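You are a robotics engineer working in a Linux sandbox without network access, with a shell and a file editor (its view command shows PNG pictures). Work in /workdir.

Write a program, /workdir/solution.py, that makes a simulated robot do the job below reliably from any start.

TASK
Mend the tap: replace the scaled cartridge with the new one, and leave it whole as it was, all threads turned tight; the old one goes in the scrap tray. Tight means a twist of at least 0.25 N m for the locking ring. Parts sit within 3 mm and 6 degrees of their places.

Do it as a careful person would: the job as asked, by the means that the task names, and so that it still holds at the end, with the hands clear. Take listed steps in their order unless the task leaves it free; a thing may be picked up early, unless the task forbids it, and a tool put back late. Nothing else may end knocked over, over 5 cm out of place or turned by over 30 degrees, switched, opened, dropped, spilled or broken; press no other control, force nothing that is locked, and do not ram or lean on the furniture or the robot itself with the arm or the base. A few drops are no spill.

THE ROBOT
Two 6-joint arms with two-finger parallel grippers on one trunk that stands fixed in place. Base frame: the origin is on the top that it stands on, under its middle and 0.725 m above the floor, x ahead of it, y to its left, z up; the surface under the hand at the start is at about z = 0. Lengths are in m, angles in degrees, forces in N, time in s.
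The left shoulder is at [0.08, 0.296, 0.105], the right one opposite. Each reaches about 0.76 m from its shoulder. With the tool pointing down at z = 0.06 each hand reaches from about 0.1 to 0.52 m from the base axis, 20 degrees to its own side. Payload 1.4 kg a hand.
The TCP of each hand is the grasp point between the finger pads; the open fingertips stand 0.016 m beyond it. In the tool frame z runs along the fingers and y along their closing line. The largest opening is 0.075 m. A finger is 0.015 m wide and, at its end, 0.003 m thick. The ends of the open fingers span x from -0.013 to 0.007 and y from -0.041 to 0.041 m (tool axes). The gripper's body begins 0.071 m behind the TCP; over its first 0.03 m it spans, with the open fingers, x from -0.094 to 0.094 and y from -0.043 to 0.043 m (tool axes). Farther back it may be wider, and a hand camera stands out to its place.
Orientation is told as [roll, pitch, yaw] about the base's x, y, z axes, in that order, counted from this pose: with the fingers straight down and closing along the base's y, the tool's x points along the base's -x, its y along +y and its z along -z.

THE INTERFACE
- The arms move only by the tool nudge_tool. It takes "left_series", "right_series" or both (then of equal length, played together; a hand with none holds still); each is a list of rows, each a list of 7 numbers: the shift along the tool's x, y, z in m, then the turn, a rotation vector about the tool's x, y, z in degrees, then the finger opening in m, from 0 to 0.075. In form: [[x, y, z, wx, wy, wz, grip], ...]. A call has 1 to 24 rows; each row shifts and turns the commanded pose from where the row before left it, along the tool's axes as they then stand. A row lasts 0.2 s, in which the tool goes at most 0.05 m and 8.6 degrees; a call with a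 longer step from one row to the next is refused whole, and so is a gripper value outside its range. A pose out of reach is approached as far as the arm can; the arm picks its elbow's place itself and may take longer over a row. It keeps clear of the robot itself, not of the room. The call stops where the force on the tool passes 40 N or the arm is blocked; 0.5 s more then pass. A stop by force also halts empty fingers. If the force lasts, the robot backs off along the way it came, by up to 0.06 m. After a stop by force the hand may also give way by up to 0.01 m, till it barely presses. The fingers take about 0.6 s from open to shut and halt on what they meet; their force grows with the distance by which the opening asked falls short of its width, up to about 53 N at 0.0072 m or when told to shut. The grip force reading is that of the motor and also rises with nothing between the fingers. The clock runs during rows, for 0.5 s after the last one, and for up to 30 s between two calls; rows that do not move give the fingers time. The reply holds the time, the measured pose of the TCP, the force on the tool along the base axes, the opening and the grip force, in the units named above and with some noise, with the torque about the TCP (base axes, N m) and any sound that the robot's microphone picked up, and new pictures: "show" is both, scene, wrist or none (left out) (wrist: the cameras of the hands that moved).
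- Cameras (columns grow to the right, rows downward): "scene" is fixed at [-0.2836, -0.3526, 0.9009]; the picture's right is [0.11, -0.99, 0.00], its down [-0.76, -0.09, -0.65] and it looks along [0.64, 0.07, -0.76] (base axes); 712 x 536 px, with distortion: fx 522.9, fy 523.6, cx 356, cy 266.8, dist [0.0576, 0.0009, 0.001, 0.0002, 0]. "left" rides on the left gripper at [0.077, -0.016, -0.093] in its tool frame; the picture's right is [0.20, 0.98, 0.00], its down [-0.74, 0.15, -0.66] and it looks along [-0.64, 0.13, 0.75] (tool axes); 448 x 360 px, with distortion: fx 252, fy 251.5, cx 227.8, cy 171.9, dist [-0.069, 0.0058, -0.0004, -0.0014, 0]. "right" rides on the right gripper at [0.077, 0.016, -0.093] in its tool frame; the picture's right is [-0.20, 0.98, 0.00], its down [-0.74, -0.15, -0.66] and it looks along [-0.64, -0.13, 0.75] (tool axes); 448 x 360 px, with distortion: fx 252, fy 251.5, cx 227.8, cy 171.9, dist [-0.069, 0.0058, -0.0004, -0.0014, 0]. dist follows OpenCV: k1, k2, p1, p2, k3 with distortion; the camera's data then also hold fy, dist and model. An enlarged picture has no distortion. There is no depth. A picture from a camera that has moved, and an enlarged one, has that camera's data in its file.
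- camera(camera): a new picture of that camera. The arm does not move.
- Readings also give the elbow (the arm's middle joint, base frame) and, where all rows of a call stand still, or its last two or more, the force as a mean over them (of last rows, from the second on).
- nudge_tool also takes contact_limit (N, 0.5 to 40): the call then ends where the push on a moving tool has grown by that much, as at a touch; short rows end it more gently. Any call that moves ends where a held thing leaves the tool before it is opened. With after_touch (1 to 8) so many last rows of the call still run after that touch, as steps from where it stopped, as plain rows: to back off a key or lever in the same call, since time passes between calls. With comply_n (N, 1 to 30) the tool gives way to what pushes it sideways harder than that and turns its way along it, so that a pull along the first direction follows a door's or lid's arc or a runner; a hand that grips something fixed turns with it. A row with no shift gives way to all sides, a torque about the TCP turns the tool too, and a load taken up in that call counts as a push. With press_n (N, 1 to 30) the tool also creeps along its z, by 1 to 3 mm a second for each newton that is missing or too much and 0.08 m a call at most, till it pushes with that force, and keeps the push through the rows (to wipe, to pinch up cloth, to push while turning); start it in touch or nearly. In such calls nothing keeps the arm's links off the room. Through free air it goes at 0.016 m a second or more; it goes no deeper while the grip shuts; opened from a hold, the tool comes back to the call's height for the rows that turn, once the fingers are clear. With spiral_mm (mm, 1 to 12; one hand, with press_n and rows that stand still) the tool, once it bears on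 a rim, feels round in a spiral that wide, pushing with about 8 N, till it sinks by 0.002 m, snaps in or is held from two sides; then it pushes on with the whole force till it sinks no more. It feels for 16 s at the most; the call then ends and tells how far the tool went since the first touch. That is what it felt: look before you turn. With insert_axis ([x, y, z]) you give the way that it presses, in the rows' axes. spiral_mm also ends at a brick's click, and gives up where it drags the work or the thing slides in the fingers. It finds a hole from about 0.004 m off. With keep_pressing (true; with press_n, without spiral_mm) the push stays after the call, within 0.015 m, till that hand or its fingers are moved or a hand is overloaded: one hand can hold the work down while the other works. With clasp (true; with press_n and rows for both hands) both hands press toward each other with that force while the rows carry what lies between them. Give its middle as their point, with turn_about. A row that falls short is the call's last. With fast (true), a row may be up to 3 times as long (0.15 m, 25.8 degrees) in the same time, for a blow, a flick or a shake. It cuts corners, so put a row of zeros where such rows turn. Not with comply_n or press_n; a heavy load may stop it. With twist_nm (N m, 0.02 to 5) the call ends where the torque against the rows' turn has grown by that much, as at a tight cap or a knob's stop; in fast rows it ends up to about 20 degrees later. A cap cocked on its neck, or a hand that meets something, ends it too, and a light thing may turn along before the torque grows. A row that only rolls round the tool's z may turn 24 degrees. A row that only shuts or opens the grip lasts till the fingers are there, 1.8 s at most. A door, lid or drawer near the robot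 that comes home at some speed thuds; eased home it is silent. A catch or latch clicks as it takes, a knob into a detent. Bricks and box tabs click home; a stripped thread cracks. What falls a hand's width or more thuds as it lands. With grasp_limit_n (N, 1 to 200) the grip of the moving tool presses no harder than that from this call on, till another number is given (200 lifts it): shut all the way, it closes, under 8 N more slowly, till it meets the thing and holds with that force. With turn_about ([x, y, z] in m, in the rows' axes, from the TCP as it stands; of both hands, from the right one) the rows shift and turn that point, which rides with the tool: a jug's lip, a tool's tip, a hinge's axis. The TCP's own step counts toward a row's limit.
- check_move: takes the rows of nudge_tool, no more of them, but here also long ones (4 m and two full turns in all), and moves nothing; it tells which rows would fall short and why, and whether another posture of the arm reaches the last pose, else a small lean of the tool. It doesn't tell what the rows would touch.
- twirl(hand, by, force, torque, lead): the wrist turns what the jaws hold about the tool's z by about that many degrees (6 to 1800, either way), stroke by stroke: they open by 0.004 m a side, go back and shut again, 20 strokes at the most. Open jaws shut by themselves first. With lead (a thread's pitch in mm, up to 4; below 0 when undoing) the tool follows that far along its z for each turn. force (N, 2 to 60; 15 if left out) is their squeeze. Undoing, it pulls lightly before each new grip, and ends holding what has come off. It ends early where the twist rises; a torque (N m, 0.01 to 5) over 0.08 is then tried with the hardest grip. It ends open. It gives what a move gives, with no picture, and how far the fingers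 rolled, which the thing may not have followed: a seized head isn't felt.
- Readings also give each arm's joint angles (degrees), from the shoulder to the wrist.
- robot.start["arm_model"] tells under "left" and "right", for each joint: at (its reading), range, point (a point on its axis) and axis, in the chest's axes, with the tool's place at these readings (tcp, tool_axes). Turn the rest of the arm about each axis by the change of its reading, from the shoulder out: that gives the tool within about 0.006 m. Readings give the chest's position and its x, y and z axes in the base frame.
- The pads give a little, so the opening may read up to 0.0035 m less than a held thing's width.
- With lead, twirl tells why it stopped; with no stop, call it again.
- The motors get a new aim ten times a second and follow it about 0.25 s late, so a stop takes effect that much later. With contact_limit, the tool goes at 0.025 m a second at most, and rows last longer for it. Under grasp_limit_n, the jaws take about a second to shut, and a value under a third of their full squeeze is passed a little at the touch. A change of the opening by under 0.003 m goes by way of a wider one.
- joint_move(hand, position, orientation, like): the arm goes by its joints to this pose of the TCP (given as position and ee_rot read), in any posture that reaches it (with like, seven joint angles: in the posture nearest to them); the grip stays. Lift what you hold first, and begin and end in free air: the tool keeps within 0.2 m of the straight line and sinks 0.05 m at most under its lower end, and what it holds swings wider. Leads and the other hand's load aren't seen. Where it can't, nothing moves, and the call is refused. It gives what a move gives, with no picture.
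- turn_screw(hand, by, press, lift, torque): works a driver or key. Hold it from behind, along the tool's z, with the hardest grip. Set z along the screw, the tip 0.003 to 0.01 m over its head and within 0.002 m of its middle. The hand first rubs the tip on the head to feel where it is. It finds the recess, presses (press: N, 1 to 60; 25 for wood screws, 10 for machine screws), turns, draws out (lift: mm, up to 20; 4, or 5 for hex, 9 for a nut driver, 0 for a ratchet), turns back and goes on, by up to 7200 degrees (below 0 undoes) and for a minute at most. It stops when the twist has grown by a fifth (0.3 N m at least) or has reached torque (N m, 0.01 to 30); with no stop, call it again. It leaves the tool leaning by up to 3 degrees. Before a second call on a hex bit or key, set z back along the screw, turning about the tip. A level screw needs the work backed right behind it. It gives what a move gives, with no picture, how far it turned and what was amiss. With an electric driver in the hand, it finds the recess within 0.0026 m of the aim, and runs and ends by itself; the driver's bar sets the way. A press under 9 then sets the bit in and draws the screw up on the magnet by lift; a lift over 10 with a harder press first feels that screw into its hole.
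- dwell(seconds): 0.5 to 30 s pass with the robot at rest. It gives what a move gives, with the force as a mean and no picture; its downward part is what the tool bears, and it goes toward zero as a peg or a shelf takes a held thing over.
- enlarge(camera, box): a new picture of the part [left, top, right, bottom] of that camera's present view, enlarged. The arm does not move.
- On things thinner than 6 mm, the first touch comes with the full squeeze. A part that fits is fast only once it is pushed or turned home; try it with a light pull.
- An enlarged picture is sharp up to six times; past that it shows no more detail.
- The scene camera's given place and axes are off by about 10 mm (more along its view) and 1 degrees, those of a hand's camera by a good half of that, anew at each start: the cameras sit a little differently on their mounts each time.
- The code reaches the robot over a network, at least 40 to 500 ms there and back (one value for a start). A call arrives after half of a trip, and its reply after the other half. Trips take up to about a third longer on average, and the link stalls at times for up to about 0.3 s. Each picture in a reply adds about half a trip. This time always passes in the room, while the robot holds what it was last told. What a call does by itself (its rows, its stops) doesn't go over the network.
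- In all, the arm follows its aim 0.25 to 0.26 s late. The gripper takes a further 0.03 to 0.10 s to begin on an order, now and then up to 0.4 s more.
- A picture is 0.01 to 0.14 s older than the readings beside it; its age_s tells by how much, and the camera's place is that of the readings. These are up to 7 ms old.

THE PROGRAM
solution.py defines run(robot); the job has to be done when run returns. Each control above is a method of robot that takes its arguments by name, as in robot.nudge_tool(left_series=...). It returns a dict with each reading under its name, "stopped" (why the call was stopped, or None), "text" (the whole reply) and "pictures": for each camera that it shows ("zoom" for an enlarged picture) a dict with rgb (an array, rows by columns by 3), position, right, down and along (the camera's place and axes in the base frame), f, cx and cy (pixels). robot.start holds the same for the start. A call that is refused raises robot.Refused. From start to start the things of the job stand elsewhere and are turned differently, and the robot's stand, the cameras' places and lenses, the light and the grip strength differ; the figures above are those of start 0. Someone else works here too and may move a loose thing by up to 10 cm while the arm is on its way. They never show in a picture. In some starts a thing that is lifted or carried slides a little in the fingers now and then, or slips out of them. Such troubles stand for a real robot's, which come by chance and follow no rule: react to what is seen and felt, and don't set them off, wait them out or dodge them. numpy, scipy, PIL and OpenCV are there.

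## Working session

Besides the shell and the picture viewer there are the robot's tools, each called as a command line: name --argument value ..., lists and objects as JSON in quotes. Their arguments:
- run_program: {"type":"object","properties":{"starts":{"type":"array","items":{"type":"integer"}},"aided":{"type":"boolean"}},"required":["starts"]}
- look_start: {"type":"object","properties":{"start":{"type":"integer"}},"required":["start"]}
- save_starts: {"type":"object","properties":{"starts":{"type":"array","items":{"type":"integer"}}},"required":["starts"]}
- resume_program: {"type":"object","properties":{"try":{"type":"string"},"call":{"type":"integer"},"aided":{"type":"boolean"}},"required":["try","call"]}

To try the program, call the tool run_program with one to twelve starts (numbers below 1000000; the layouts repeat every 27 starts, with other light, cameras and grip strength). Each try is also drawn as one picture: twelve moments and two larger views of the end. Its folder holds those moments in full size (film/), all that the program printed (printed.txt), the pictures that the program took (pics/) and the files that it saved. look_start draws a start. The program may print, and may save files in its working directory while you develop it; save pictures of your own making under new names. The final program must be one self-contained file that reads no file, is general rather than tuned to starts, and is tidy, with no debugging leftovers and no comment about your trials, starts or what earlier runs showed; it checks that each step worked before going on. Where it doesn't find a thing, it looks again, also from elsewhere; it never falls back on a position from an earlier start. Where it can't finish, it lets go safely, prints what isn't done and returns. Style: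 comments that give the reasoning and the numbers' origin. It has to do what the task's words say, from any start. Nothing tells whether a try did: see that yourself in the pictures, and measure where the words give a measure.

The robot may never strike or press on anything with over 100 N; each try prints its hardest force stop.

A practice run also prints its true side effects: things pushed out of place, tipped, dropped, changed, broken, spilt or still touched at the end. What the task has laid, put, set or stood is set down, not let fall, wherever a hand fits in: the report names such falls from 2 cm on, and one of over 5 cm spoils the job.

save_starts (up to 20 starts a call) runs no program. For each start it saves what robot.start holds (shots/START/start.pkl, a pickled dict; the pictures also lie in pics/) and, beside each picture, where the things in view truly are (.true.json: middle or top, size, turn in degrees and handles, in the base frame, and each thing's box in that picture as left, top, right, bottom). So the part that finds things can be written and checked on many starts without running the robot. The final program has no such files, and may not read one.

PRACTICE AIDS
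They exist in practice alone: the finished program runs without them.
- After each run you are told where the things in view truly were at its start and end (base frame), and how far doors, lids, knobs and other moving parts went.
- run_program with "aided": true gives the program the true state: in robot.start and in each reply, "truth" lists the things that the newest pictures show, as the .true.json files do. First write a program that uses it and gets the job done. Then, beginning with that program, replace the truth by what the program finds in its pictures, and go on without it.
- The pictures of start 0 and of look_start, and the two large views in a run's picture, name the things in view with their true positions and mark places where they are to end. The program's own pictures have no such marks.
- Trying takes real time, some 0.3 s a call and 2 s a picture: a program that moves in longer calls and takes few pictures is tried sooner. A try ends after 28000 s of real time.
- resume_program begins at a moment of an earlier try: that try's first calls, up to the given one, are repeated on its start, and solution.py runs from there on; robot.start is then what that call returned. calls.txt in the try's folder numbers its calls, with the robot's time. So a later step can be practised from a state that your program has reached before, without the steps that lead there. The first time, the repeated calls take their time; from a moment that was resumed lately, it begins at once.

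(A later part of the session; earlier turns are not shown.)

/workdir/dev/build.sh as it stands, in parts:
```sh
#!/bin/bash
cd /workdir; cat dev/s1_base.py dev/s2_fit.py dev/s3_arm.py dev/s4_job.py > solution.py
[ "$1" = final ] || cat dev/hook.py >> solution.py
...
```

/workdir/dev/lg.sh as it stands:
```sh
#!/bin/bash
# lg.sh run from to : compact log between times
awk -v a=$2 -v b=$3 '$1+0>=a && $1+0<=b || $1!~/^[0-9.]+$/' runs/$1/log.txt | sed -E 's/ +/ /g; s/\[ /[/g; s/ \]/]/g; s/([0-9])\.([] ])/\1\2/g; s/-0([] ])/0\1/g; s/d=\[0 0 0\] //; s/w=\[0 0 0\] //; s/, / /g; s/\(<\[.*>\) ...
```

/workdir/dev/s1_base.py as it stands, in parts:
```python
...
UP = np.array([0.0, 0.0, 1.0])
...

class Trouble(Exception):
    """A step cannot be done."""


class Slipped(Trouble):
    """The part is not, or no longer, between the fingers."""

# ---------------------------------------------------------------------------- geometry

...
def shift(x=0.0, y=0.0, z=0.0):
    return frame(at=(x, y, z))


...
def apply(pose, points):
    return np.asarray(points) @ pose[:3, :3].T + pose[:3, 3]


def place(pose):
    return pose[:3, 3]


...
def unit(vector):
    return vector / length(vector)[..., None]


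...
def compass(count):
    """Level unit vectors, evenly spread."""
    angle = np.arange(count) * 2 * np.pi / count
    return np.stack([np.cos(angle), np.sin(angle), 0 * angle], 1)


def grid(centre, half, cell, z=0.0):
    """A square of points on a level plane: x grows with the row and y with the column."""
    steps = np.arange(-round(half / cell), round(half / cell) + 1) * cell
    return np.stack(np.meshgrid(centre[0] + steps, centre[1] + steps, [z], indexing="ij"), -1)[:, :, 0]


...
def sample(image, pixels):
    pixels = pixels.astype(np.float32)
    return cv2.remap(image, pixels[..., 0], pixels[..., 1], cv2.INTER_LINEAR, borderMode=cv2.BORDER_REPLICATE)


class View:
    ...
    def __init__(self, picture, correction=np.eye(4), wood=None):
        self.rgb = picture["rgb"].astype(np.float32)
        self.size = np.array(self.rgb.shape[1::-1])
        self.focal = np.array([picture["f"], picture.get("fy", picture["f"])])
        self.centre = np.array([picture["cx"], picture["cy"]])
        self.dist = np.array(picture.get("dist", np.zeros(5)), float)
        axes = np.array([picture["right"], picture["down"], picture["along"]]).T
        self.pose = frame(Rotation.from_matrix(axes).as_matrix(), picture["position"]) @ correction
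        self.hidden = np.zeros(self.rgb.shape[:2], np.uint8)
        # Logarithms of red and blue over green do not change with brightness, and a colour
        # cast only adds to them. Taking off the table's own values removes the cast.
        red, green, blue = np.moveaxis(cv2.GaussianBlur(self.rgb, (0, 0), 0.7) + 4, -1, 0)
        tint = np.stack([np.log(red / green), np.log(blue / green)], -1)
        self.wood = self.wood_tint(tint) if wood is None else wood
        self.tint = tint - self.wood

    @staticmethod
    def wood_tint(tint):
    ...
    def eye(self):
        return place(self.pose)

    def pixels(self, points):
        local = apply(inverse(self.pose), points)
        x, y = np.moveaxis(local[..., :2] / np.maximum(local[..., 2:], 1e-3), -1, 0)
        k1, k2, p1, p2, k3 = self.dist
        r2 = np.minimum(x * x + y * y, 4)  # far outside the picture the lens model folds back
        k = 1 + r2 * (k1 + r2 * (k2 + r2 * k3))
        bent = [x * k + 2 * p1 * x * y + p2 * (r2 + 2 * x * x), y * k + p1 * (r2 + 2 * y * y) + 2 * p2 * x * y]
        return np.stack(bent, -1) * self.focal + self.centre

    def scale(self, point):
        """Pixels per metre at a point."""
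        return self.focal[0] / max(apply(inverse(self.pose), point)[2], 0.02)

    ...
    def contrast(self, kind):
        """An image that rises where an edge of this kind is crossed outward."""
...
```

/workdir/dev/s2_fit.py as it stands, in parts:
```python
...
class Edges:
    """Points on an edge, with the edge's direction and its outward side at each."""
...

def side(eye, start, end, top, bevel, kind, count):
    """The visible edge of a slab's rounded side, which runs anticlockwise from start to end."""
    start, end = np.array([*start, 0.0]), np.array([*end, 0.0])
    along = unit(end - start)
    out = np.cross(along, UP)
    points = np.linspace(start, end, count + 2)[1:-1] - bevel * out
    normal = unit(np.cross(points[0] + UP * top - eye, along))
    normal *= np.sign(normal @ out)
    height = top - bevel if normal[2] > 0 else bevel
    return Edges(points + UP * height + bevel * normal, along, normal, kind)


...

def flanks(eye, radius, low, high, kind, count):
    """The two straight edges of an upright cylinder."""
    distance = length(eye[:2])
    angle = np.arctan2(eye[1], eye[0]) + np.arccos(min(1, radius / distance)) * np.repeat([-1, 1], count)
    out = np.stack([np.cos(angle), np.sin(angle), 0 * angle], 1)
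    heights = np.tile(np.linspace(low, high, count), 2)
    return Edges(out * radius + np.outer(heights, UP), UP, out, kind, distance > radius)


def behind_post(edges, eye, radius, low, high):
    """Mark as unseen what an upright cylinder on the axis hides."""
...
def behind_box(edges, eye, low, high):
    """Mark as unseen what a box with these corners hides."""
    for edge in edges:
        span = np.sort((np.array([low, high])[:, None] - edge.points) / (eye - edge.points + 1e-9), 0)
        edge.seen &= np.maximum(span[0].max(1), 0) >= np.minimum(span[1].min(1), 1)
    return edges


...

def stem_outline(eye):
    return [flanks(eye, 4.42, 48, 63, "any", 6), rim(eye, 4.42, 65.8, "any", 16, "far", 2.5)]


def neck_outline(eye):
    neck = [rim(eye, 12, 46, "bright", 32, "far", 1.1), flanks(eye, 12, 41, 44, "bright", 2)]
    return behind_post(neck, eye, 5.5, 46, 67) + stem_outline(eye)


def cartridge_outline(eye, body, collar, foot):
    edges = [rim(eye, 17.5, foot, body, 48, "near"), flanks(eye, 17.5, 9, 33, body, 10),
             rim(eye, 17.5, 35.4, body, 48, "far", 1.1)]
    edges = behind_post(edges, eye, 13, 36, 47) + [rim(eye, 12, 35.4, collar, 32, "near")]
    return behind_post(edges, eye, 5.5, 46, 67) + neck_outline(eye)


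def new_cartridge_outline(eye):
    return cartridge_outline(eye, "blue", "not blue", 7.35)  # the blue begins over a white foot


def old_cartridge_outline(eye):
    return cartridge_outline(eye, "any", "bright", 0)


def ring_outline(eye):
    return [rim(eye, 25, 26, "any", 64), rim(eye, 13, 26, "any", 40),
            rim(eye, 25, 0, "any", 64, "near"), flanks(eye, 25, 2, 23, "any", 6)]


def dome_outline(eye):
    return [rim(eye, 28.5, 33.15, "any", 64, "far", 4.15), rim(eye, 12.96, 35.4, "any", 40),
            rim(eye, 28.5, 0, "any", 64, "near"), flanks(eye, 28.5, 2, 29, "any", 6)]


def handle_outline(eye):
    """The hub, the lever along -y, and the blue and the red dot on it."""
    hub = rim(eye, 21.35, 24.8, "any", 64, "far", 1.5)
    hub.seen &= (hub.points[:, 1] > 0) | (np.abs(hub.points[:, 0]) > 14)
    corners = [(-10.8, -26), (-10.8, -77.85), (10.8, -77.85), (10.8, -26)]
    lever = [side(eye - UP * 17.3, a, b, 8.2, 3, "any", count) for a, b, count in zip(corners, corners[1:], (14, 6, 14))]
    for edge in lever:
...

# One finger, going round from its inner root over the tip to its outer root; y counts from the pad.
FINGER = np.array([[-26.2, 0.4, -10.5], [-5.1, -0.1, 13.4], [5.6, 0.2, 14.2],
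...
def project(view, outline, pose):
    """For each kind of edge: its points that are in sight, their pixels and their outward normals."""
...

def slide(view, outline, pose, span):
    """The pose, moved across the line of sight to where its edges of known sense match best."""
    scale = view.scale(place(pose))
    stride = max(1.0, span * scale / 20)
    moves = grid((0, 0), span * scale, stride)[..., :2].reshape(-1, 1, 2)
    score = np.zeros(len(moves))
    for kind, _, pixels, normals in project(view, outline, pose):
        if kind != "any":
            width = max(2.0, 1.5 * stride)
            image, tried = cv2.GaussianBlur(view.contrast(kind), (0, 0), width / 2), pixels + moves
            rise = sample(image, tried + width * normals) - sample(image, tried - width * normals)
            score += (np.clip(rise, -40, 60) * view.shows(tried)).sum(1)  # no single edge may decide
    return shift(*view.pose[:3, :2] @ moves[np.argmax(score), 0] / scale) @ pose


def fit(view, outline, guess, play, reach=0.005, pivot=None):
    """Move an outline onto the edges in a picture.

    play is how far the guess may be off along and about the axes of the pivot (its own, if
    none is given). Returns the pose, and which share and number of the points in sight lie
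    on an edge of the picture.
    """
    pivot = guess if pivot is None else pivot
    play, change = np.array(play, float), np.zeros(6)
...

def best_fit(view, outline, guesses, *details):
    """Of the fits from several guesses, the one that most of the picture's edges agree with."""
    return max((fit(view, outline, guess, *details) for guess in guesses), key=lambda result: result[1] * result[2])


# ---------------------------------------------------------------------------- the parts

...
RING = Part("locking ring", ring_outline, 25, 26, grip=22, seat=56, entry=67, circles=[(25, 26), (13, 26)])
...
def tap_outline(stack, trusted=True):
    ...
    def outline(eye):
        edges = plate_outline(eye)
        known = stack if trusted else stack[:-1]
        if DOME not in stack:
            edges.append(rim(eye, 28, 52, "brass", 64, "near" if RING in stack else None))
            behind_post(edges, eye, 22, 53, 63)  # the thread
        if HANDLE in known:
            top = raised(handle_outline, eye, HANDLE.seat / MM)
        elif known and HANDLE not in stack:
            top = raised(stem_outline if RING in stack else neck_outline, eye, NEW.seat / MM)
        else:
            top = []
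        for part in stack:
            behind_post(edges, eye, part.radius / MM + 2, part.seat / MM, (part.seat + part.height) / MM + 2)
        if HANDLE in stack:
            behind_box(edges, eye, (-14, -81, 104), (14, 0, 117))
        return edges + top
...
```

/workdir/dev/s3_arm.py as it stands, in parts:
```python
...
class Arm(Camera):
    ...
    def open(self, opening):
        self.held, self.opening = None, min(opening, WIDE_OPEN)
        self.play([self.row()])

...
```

View /tmp/m.png

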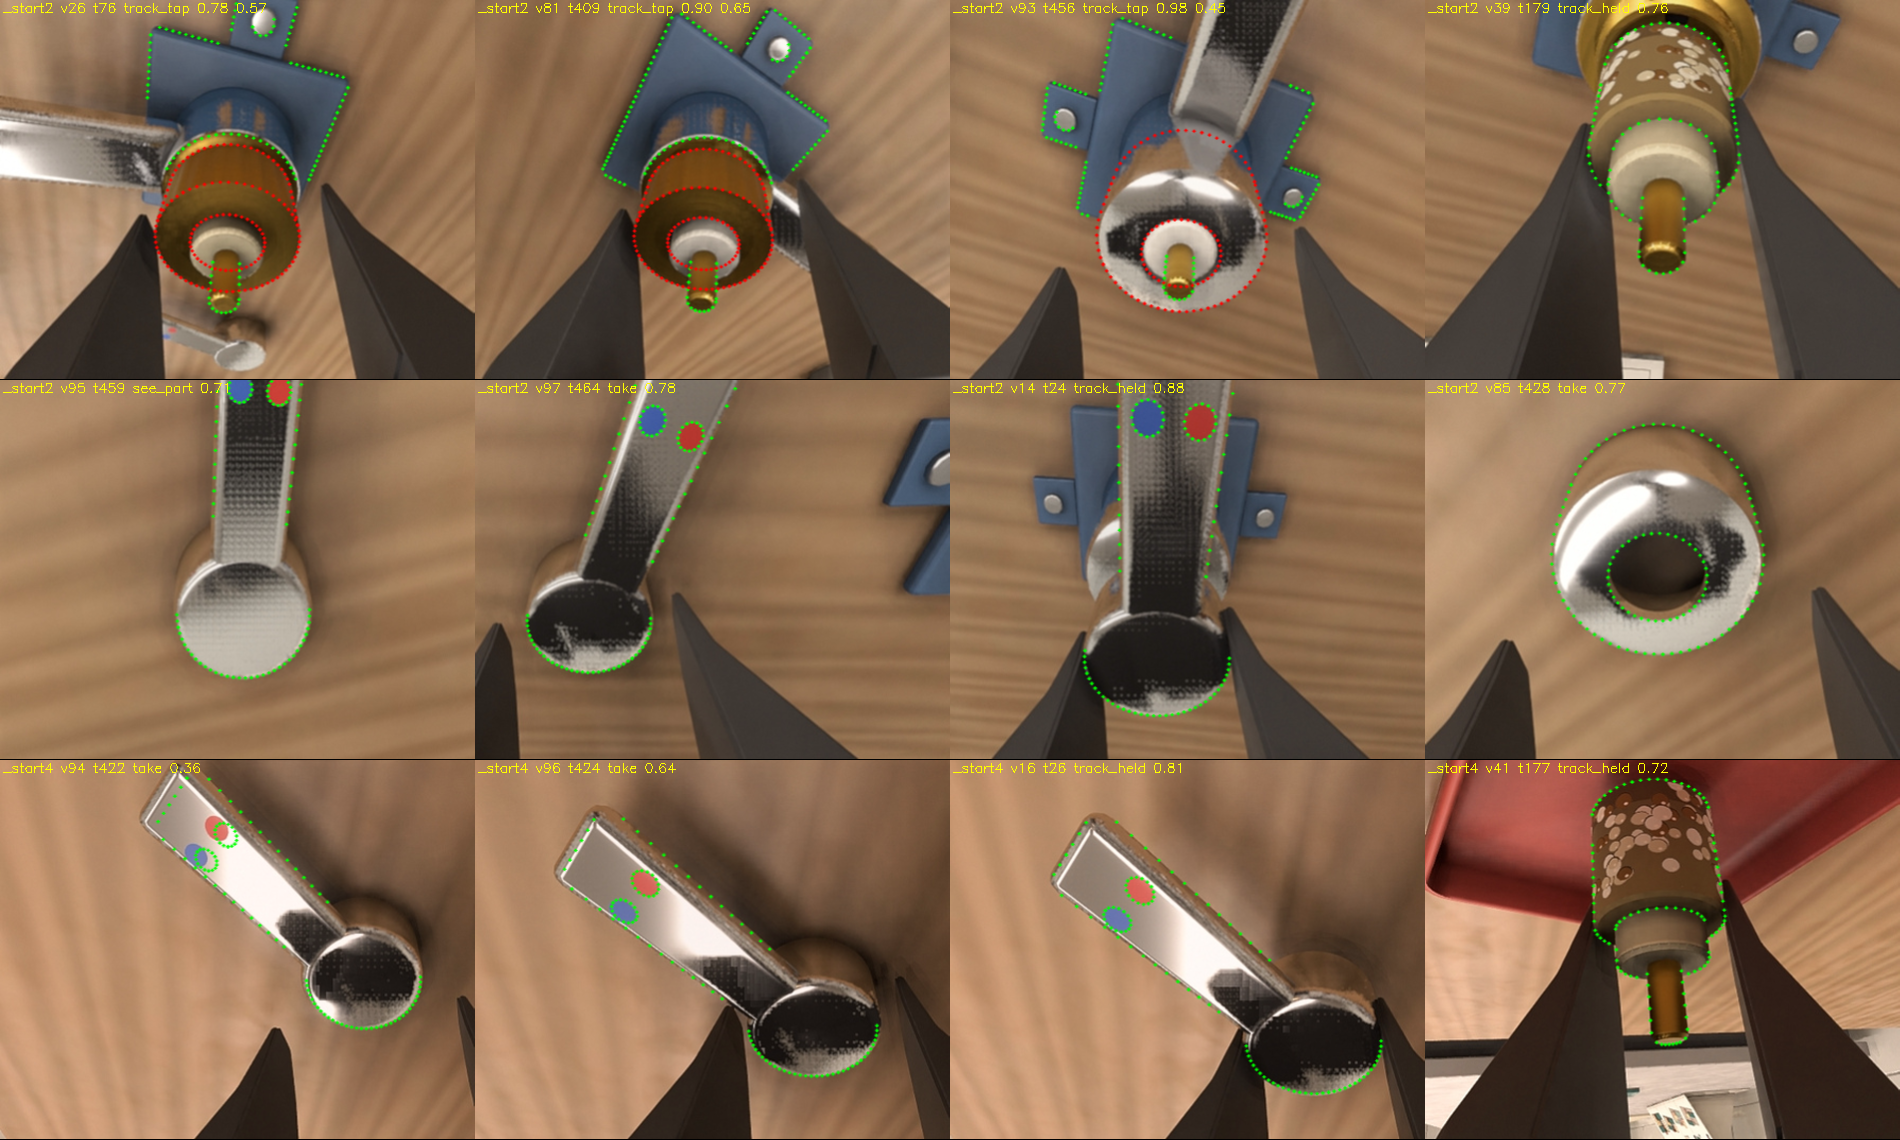

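```bash
cd /workdir; dev/lg.sh 014_start2 398 419 | grep -v "fit v.* <lam"; dev/lg.sh 014_start2 444 456| grep -v "fit v.* <lam"; grep -h -o "heard: [a-z, ]*" runs/014_*/log.txt | sort | uniq -c; grep -h "twist_nm" runs/014_*/log.txt | grep stopped | sed -E 's/.*w=(\[[^]]*\]).*Tz=([-0-9.]+).*(stopped.*)/\1 \2 \3/' | cut -c1-200
```

```text
 399.5 #318 r 1r g=0 gl50 -> p=[274.6 -139.2 82.4] e=[-3.2 -1.0 136.1] F=[2.8 3.4 1.0] Tz=-0.09 o=49.6
 399.5 = -0.001417
 400.3 #319 r 1r d=[0 0 3] g=0 -> p=[274.7 -139.2 82.3] e=[-3.2 -1.0 136.1] F=[2.7 2.7 4.5] Tz=-0.07 o=49.6
 405.8 #320 r 24r w=[0 0 120] g=0 tw0.45 -> p=[274 -143.6 80.3] e=[1.1 -2.5 16.8] F=[-0.6 -0.2 -0.5] Tz=0.07 o=49.2
 405.8 REGRIP_RING 100
 406.8 #321 r 1r g=68 -> p=[273.5 -141.4 80.8] e=[2.1 -2.4 16.1] F=[0.0 0.6 0.6] Tz=-0.01 o=68.2
 408.8 #322 r 6r w=[0 0 -120.5] g=68 -> p=[273.4 -141.7 79.1] e=[-2.9 -1.0 135.9] F=[2.1 2.7 1.7] Tz=-0.03 o=68.2
 408.8 SITS locking ring
 408.8 fit v81 0.90/124 [0 0 0.6][-0.1 0.2 0] -> <[275.1 -137.1 5.3][1 2.9 -87.9]>
 408.8 fit v81 0.65/86 [-0.6 0.1 -2][0.4 -1 0] -> <[274.3 -139.2 59.3][1.4 1.9 -87.9]>
 408.8 fit v81 0.23/30 [0.1 0.3 -0.5][-0.1 0.1 0] -> <[274.5 -140.2 64.7][0.9 3 -87.9]>
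 408.8 fit v81 0.16/20 [0 0 -1.7][0.1 0.2 0] -> <[274.1 -140.3 67.5][1.1 3.1 -87.9]>
 408.8 fit v81 0.18/23 [0.2 -0.1 -1.4][0.1 0.3 0] -> <[274 -140.7 72.8][1.1 3.2 -87.9]>
 408.8 fit v81 0.15/18 [0 0 -0.9][0 0 0] -> <[273.9 -140.9 79.3][1 2.9 -87.9]>
 408.8 = (-0.001992,0.04396)
 410.3 #324 r 1r d=[-1.6 -2.5 -1.8] w=[-0.2 -0.3 0] g=68 -> p=[272.8 -139.4 81.2] e=[-3.1 -1.0 136.3] F=[-0.6 -1.3 -1.2] Tz=0.03 o=68.2
 411.1 #325 r 1r d=[1.9 0.4 -0.1] w=[-0.3 -0.4 0.2] g=68 -> p=[273.9 -139.4 82.3] e=[-2.7 -1.3 136.3] F=[-0.1 -0.3 -0.8] Tz=-0.01 o=68.2
 412.8 #326 r 1r g=0 gl50 -> p=[274.3 -139.1 82.2] e=[-2.8 -1.6 136.4] F=[0.6 0.9 0.3] Tz=-0.03 o=49.5
 412.8 = -0.001992
 413.6 #327 r 1r d=[0 0 3] g=0 -> p=[274.3 -139 82] e=[-2.8 -1.6 136.4] F=[-0.7 1.1 3.4] Tz=-0.04 o=49.5
 417.4 #328 r 24r w=[0 0 120] g=0 tw0.45 -> p=[275.1 -141.1 80.5] e=[-0.4 -2.5 75.6] F=[1.2 0.4 0.6] Tz=-0.05 o=49.4 STOP14
 417.4 LET_GO right
 418.4 #329 r 1r g=64 -> p=[274.8 -140.9 80.5] e=[-0.3 -2.5 75.7] F=[0.5 0.3 0.8] Tz=-0.04 o=63.5
 444.6 #358 r 1r d=[0.6 0.7 4.9] w=[0.1 0 -0.2] g=0 -> p=[274.3 -143.7 109.1] e=[0.9 -1.5 32.1] F=[0.6 0.6 0.3] Tz=0.03 o=55.6
 445.4 #359 r 1r d=[0.4 -0.1 -0.4] w=[0 0 -0.1] g=0 -> p=[274.1 -143.6 109.1] e=[0.9 -1.5 32.4] F=[2.9 1.1 0.6] Tz=-0.01 o=55.6
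 446.2 #360 r 1r d=[0.3 -0.3 -0.4] w=[0 0 0.2] g=0 -> p=[273.3 -144.9 108] e=[0.9 -1.2 32.4] F=[-0.4 -1.0 -0.1] Tz=-0.01 o=55.6
 447.1 #361 r 1r d=[-1.1 0.4 -1.4] w=[0 -0.3 0.2] g=0 -> p=[274 -144.4 108.9] e=[0.9 -1.3 32.4] F=[-0.8 -1.3 -1.4] Tz=0.0 o=55.6
 447.1 PRESS [21.9 38.3 -999] 0.042 9
 448.7 #362 r 5r d=[-0.3 0.1 19] g=0 cl9 -> p=[274.6 -143.8 105.7] e=[0.9 -1.6 32.2] F=[0.2 0.5 0.1] Tz=0.02 o=55.6 STOP5
 450.3 #363 r 5r d=[0.5 0 19] w=[0 0.3 -0.2] g=0 cl9 -> p=[274.4 -143.5 89] e=[1.0 -1.7 32.1] F=[0.5 0.8 0.3] Tz=0.0 o=55.6
 452.2 #364 r 5r d=[-0.2 -0.1 19] w=[0.1 0.4 -0.3] g=0 cl9 -> p=[273.2 -143.1 77.1] e=[1.0 -1.0 32.3] F=[-0.9 -0.9 0.2] Tz=-0.03 o=55.6 heard: snap STOP5
 453.7 #365 r 5r d=[-1.6 -0.8 19] w=[0.1 -0.3 -0.1] g=0 cl9 -> p=[273.4 -143.5 77.1] e=[1.0 -1.1 32.2] F=[-0.8 -0.3 -0.6] Tz=-0.02 o=55.6 STOP4
 453.7 LET_GO right
 454.8 #366 r 1r g=71 -> p=[273.7 -143.4 77.4] e=[0.8 -1.2 32.4] F=[0.0 -0.3 0.8] Tz=-0.01 o=70.7
 456.0 #367 r 3r d=[0.4 -0.3 -38] g=71 -> p=[272.9 -144.1 112.5] e=[0.7 -0.9 32.6] F=[-0.9 -0.1 -1.2] Tz=-0.02 o=70.7
 456.0 = <[273.8 -142.5 55.5][0.2 -2.2 62.2]>
 456.0 SITS cover dome
 456.0 fit v93 0.98/119 [0 -0.1 0.5][0.1 0.1 0.1] -> <[276 -139.9 3.2][1.4 2.3 -87.7]>
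 456.0 fit v93 0.45/52 [-0.2 -0.2 1.1][-0.1 -0.1 0] -> <[274.6 -141.9 56.2][1.3 2.2 -87.7]>
 456.0 fit v93 0.43/50 [-0.2 -0.2 -2.8][-0.1 -0.1 0] -> <[274.5 -141.9 56.3][1.3 2.1 -87.7]>
 456.0 fit v93 0.19/22 [-0.2 -0.3 -0.6][0.1 0 0] -> <[274.3 -142.1 62.4][1.5 2.2 -87.7]>
 456.0 fit v93 0.21/24 [-0.1 -0.1 1.4][-0.1 0 0] -> <[274.4 -142.5 69.5][1.4 2.3 -87.7]>
 456.0 fit v93 0.17/20 [-0.1 -0.1 -1.1][0.1 0 0] -> <[274.3 -142.6 72.9][1.5 2.2 -87.7]>
 456.0 = (0.00108,0.00228)
 456.0 PRINT cover dome sits (np.float64(0.0010802630283632958) np.float64(0.002280302253939697))
 456.0 REFIT handle
 456.0 PICK_UP right handle
 456.0 LOCATE right handle
 456.0 HOVER right [319 -315.2 0]
     23 heard: pop
      3 heard: snap
      2 heard: snap stopped in row 
[  0.   0. 120.] -0.03 stopped in row 15 (right hand): the torque grew by the amount asked; the commanded pose is now the measured one
[  0.   0. 120.] -0.19 stopped in row 15 (right hand): the torque grew by the amount asked; the commanded pose is now the measured one
[  0.   0. 120.] -0.05 stopped in row 14 (right hand): the torque grew by the amount asked; the commanded pose is now the measured one
[  0.   0. 120.] -0.12 stopped in row 13 (right hand): the torque grew by the amount asked; the commanded pose is now the measured one
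[  0.   0. 120.] -0.13 stopped in row 16 (right hand): the torque grew by the amount asked; the commanded pose is now the measured one
[  0.   0. 120.] -0.26 stopped in row 18 (right hand): the torque grew by the amount asked; the commanded pose is now the measured one
```

```bash
cd /workdir; mkdir -p dev/old; cp dev/s?_*.py dev/old/
python3 - <<'E'
p='dev/s1_base.py';s=open(p).read()
a=s.index('class Trouble');b=s.index('# ---------------------------------------------------------------------------- geometry')
s=s[:a]+'''class Trouble(Exception):
    """A step has gone wrong."""


'''+s[b:]
s=s.replace('''        self.tint = tint - self.wood
''','''        self.tint = tint - self.wood
        self.fields = {}
''')
s=s.replace('''        local = apply(inverse(self.pose), points)
        x, y = np.moveaxis(local[..., :2] / np.maximum(local[..., 2:], 1e-3), -1, 0)
        k1, k2, p1, p2, k3 = self.dist
        r2 = np.minimum(x * x + y * y, 4)  # far outside the picture the lens model folds back
        k = 1 + r2 * (k1 + r2 * (k2 + r2 * k3))
        bent = [x * k + 2 * p1 * x * y + p2 * (r2 + 2 * x * x), y * k + p1 * (r2 + 2 * y * y) + 2 * p2 * x * y]
        return np.stack(bent, -1) * self.focal + self.centre
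''','''        local = apply(inverse(self.pose), points)
        flat = local[..., :2] / np.maximum(local[..., 2:], 1e-3)
        if self.dist.any():
            (x, y), (k1, k2, p1, p2, k3) = np.moveaxis(flat, -1, 0), self.dist
            r2 = np.minimum(x * x + y * y, 4)  # far outside the picture the lens model folds back
            k = 1 + r2 * (k1 + r2 * (k2 + r2 * k3))
            flat = np.stack([x * k + 2 * p1 * x * y + p2 * (r2 + 2 * x * x),
                             y * k + p1 * (r2 + 2 * y * y) + 2 * p2 * x * y], -1)
        return flat * self.focal + self.centre
''')
s+='''
    def edge_field(self, kind, blur):
        """Vectors of about unit length that cross the edges of this kind, smeared over some pixels.

        Edges of either sense have their angle doubled, which makes both senses alike. Wood and
        noise, with slopes of under 3 grey levels a pixel, hardly count.
        """
        if (kind, blur) not in self.fields:
            image = np.atleast_3d(self.contrast(kind))
            dx, dy = (ndimage.gaussian_filter(image, (1, 1, 0), order=order) for order in ((0, 1, 0), (1, 0, 0)))
            power = (dx * dx + dy * dy).sum(2) + 3 ** 2
            if kind == "any":
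                field = np.dstack([(dx * dx - dy * dy).sum(2) / power, 2 * (dx * dy).sum(2) / power])
            else:
                field = np.dstack([dx, dy]) / np.sqrt(power)[..., None]
            field[self.hidden > 0] = 0
            field = cv2.GaussianBlur(field, (0, 0), blur) * np.float32(np.hypot(1, blur / 1.5))
            field[[0, -1]] = field[:, [0, -1]] = 0  # so that it is zero outside the picture too
            self.fields[kind, blur] = field
        return self.fields[kind, blur]
'''
s=s.replace('''def grid(centre''','''def lattice(spans, cell):
    """Offsets that fill a box of these half sizes."""
    steps = [np.arange(-round(span / cell), round(span / cell) + 1) * cell for span in spans]
    return np.stack(np.meshgrid(*steps, indexing="ij"), -1).reshape(-1, 3)


def grid(centre''')
open(p,'w').write(s)

p='dev/s2_fit.py';s=open(p).read()
a=s.index('def side(eye');b=s.index('def flanks')
s=s[:a]+'''def corner(eye, points, out, face, kind, bevel=0.0, sharp=False):
    """Where an upright wall meets a level face that looks up (1) or down (-1).

    A sharp corner shows if either of the two is in sight. Any other one shows only against
    the background, where the rays graze it.
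    """
    along, diagonal = np.cross(UP, out), out + face * UP
    rays = eye - points + bevel * diagonal
    normals = unit(np.cross(rays, along))
    normals *= np.sign((normals * diagonal).sum(1))[:, None]
    wall, lid = (rays * out).sum(1) > 0, rays[:, 2] * face > 0
    return Edges(eye - rays + bevel * normals, along, normals, kind, wall | lid if sharp else wall ^ lid)


def side(eye, start, end, low, high, bevel, kind, count):
    """The upper and the lower edge of a slab's side, which runs anticlockwise from start to end."""
    points = np.linspace([*start, 0], [*end, 0], count + 2)[1:-1]
    out = np.cross(unit(points[-1] - points[0]), UP)
    return [corner(eye, points + UP * z, out, face, kind, bevel) for z, face in ((low, -1), (high, 1))]


def rim(eye, radius, z, face, kind, count, bevel=0.0, sharp=False, at=(0, 0)):
    """The upper (1) or lower (-1) rim of an upright cylinder."""
    out = compass(count)
    return corner(eye, out * radius + [*at, z], out, face, kind, bevel, sharp)


def circle(eye, radius, z, face, kind, count, at=(0, 0)):
    """A circle on a level face: a hole, a dot or the foot of a neck."""
    out = compass(count)
    return Edges(out * radius + [*at, z], np.cross(UP, out), out, kind, (eye[2] - z) * face > 0)


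'''+s[b:]
a=s.index('def stem_outline');b=s.index('# One finger')
s=s[:a]+'''def stem_outline(eye):
    return [flanks(eye, 4.42, 48, 63, "any", 6), rim(eye, 4.42, 65.8, 1, "any", 16, 2.5)]


def neck_outline(eye):
    neck = [rim(eye, 12, 46, 1, "bright", 32, 1.1), flanks(eye, 12, 41, 44, "bright", 2)]
    return behind_post(neck, eye, 5.5, 46.1, 67) + behind_post(stem_outline(eye), eye, 11.5, 36, 45.5)


def cartridge_outline(eye, body, collar, foot):
    edges = [rim(eye, 17.5, foot, -1, body, 48), flanks(eye, 17.5, 9, 33, body, 10),
             rim(eye, 17.5, 35.4, 1, body, 48, 1.1), circle(eye, 12, 35.4, 1, collar, 32)]
    behind_post(behind_post(edges, eye, 11.9, 35.5, 47), eye, 5.5, 46, 67)
    return edges + behind_post(neck_outline(eye), eye, 17.5, 0, 35)


def new_cartridge_outline(eye):
    return cartridge_outline(eye, "blue", "not blue", 7.35)  # the blue begins over a white foot


def old_cartridge_outline(eye):
    return cartridge_outline(eye, "any", "bright", 0)


def ring_outline(eye):
    return [rim(eye, 25, 26, 1, "any", 64, sharp=True), rim(eye, 25, 0, -1, "any", 64, sharp=True),
            flanks(eye, 25, 2, 23, "any", 6), circle(eye, 13, 26, 1, "any", 40), circle(eye, 21.5, 0, -1, "any", 40)]


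def dome_outline(eye):
    return [rim(eye, 28.5, 33.15, 1, "any", 64, 4.15), rim(eye, 28.5, 0, -1, "any", 64, sharp=True),
            flanks(eye, 28.5, 2, 29, "any", 6), circle(eye, 12.96, 35.4, 1, "any", 40), circle(eye, 26, 0, -1, "any", 40)]


def handle_outline(eye):
    """The hub, the lever along -y, and the blue and the red dot on it."""
    hub = [rim(eye, 21.35, 24.8, 1, "any", 64, 1.5), rim(eye, 22, 0, -1, "any", 32, sharp=True)]
    edges = behind_box(hub, eye, (-13, -79, 16), (13, -14, 26))
    corners = [(-10.8, -26), (-10.8, -77.85), (10.8, -77.85), (10.8, -26)]
    for start, end, count in zip(corners, corners[1:], (14, 6, 14)):
        edges += behind_post(side(eye, start, end, 17.3, 25.5, 3, "any", count), eye, 22, 0, 25)
    return edges + [circle(eye, 3, 25.9, 1, kind, 16, (x, -62.85)) for x, kind in ((5, "blue"), (-5, "red"))]


def plate_outline(eye):
    """The blue plate, its two lugs along x and their bolts, as far as the tap's body leaves them in view."""
    edges = []
    for sign in (1, -1):
        for start, end, top, count in (((45, -45), (45, -14), 6, 10), ((45, 14), (45, 45), 6, 10),
                                       ((45, 45), (-45, 45), 6, 30), ((49, -12.15), (67.45, -12.15), 3.8, 7),
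                                       ((67.45, -12.15), (67.45, 12.15), 3.8, 8), ((67.45, 12.15), (49, 12.15), 3.8, 7)):
            edges += side(eye, sign * np.array(start), sign * np.array(end), 0, top, 1.3, "blue", count)
        edges.append(rim(eye, 4.5, 6.8, 1, "bright", 12, at=(sign * 57.3, 0)))
    behind_box(edges, eye, (-43, -43, 0), (43, 43, 6))
    behind_box(edges, eye, (-19, -103, 18), (19, 0, 54))  # the spout
    return behind_post(edges, eye, 32, 0, 62)


'''+s[b:]
a=s.index('def slide(');b=s.index('def fit(')
s=s[:a]+'''def slide(view, outline, pose, offsets, cell):
    """How well an outline matches the picture at the best of these offsets, and its pose there."""
    blur = max(1, round(0.6 * cell * view.scale(place(pose))))
    score, count = np.zeros(len(offsets)), 0
    for kind, points, pixels, normals in project(view, outline, pose):
        if kind == "any":
            x, y = normals.T
            normals = np.stack([x * x - y * y, 2 * x * y], 1)
        field = sample(view.edge_field(kind, blur), view.pixels(apply(pose, points) + offsets[:, None]))
        score += np.minimum((field * normals).sum(2), 1).sum(1)
        count += len(points)
    return score.max() / np.sqrt(count + 1), shift(*offsets[np.argmax(score)]) @ pose


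'''+s[b:]
a=s.index('def best_fit(');b=s.index('# ---------------------------------------------------------------------------- the parts')
s=s[:a]+'''def seek(view, outline, guesses, spans, play, axes=np.eye(4), cell=0.002):
    """Slide each guess through a box with these axes, fit the four best, and return the best fit."""
    offsets = lattice(spans, cell) @ axes[:3, :3].T
    slid = sorted((slide(view, outline, guess, offsets, cell) for guess in guesses), key=lambda entry: -entry[0])
    return max((fit(view, outline, pose, play, 1.5 * cell) for _, pose in slid[:4]),
               key=lambda result: result[1] ** 2 * result[2])


'''+s[b:]
s=s.replace('''            edges.append(rim(eye, 28, 52, "brass", 64, "near" if RING in stack else None))''','''            edges.append(circle(eye, 28, 52, 1, "brass", 64))''')
open(p,'w').write(s)
E
grep -n "def \|^class " dev/s2_fit.py | tail -22
```

```text
160:def finger_points(opening):
168:def project(view, outline, pose):
180:def nearest_rise(image, pixels, normals, reach):
197:def slide(view, outline, pose, offsets, cell):
211:def fit(view, outline, guess, play, reach=0.005, pivot=None):
222:    def posed(change):
226:    def misses(change):
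251:def seek(view, outline, guesses, spans, play, axes=np.eye(4), cell=0.002):
261:class Part:
270:    def __init__(self, name, outline, radius, height, grip, seat, entry, circles):
275:    def blocks(self):
293:def tap_outline(stack, trusted=True):
295:    def outline(eye):
317:def peaks(score, spacing, least, count):
327:def blue_spots(view):
334:def guess_tap(view, near):
357:def measure_tap(view, guess, stack):
366:def round_spots(view, part, near, half):
388:def lever_yaw(view, pose):
392:    def seen(image, points):
401:def has_colour(view, part, pose):
409:def find_tray(view):
```

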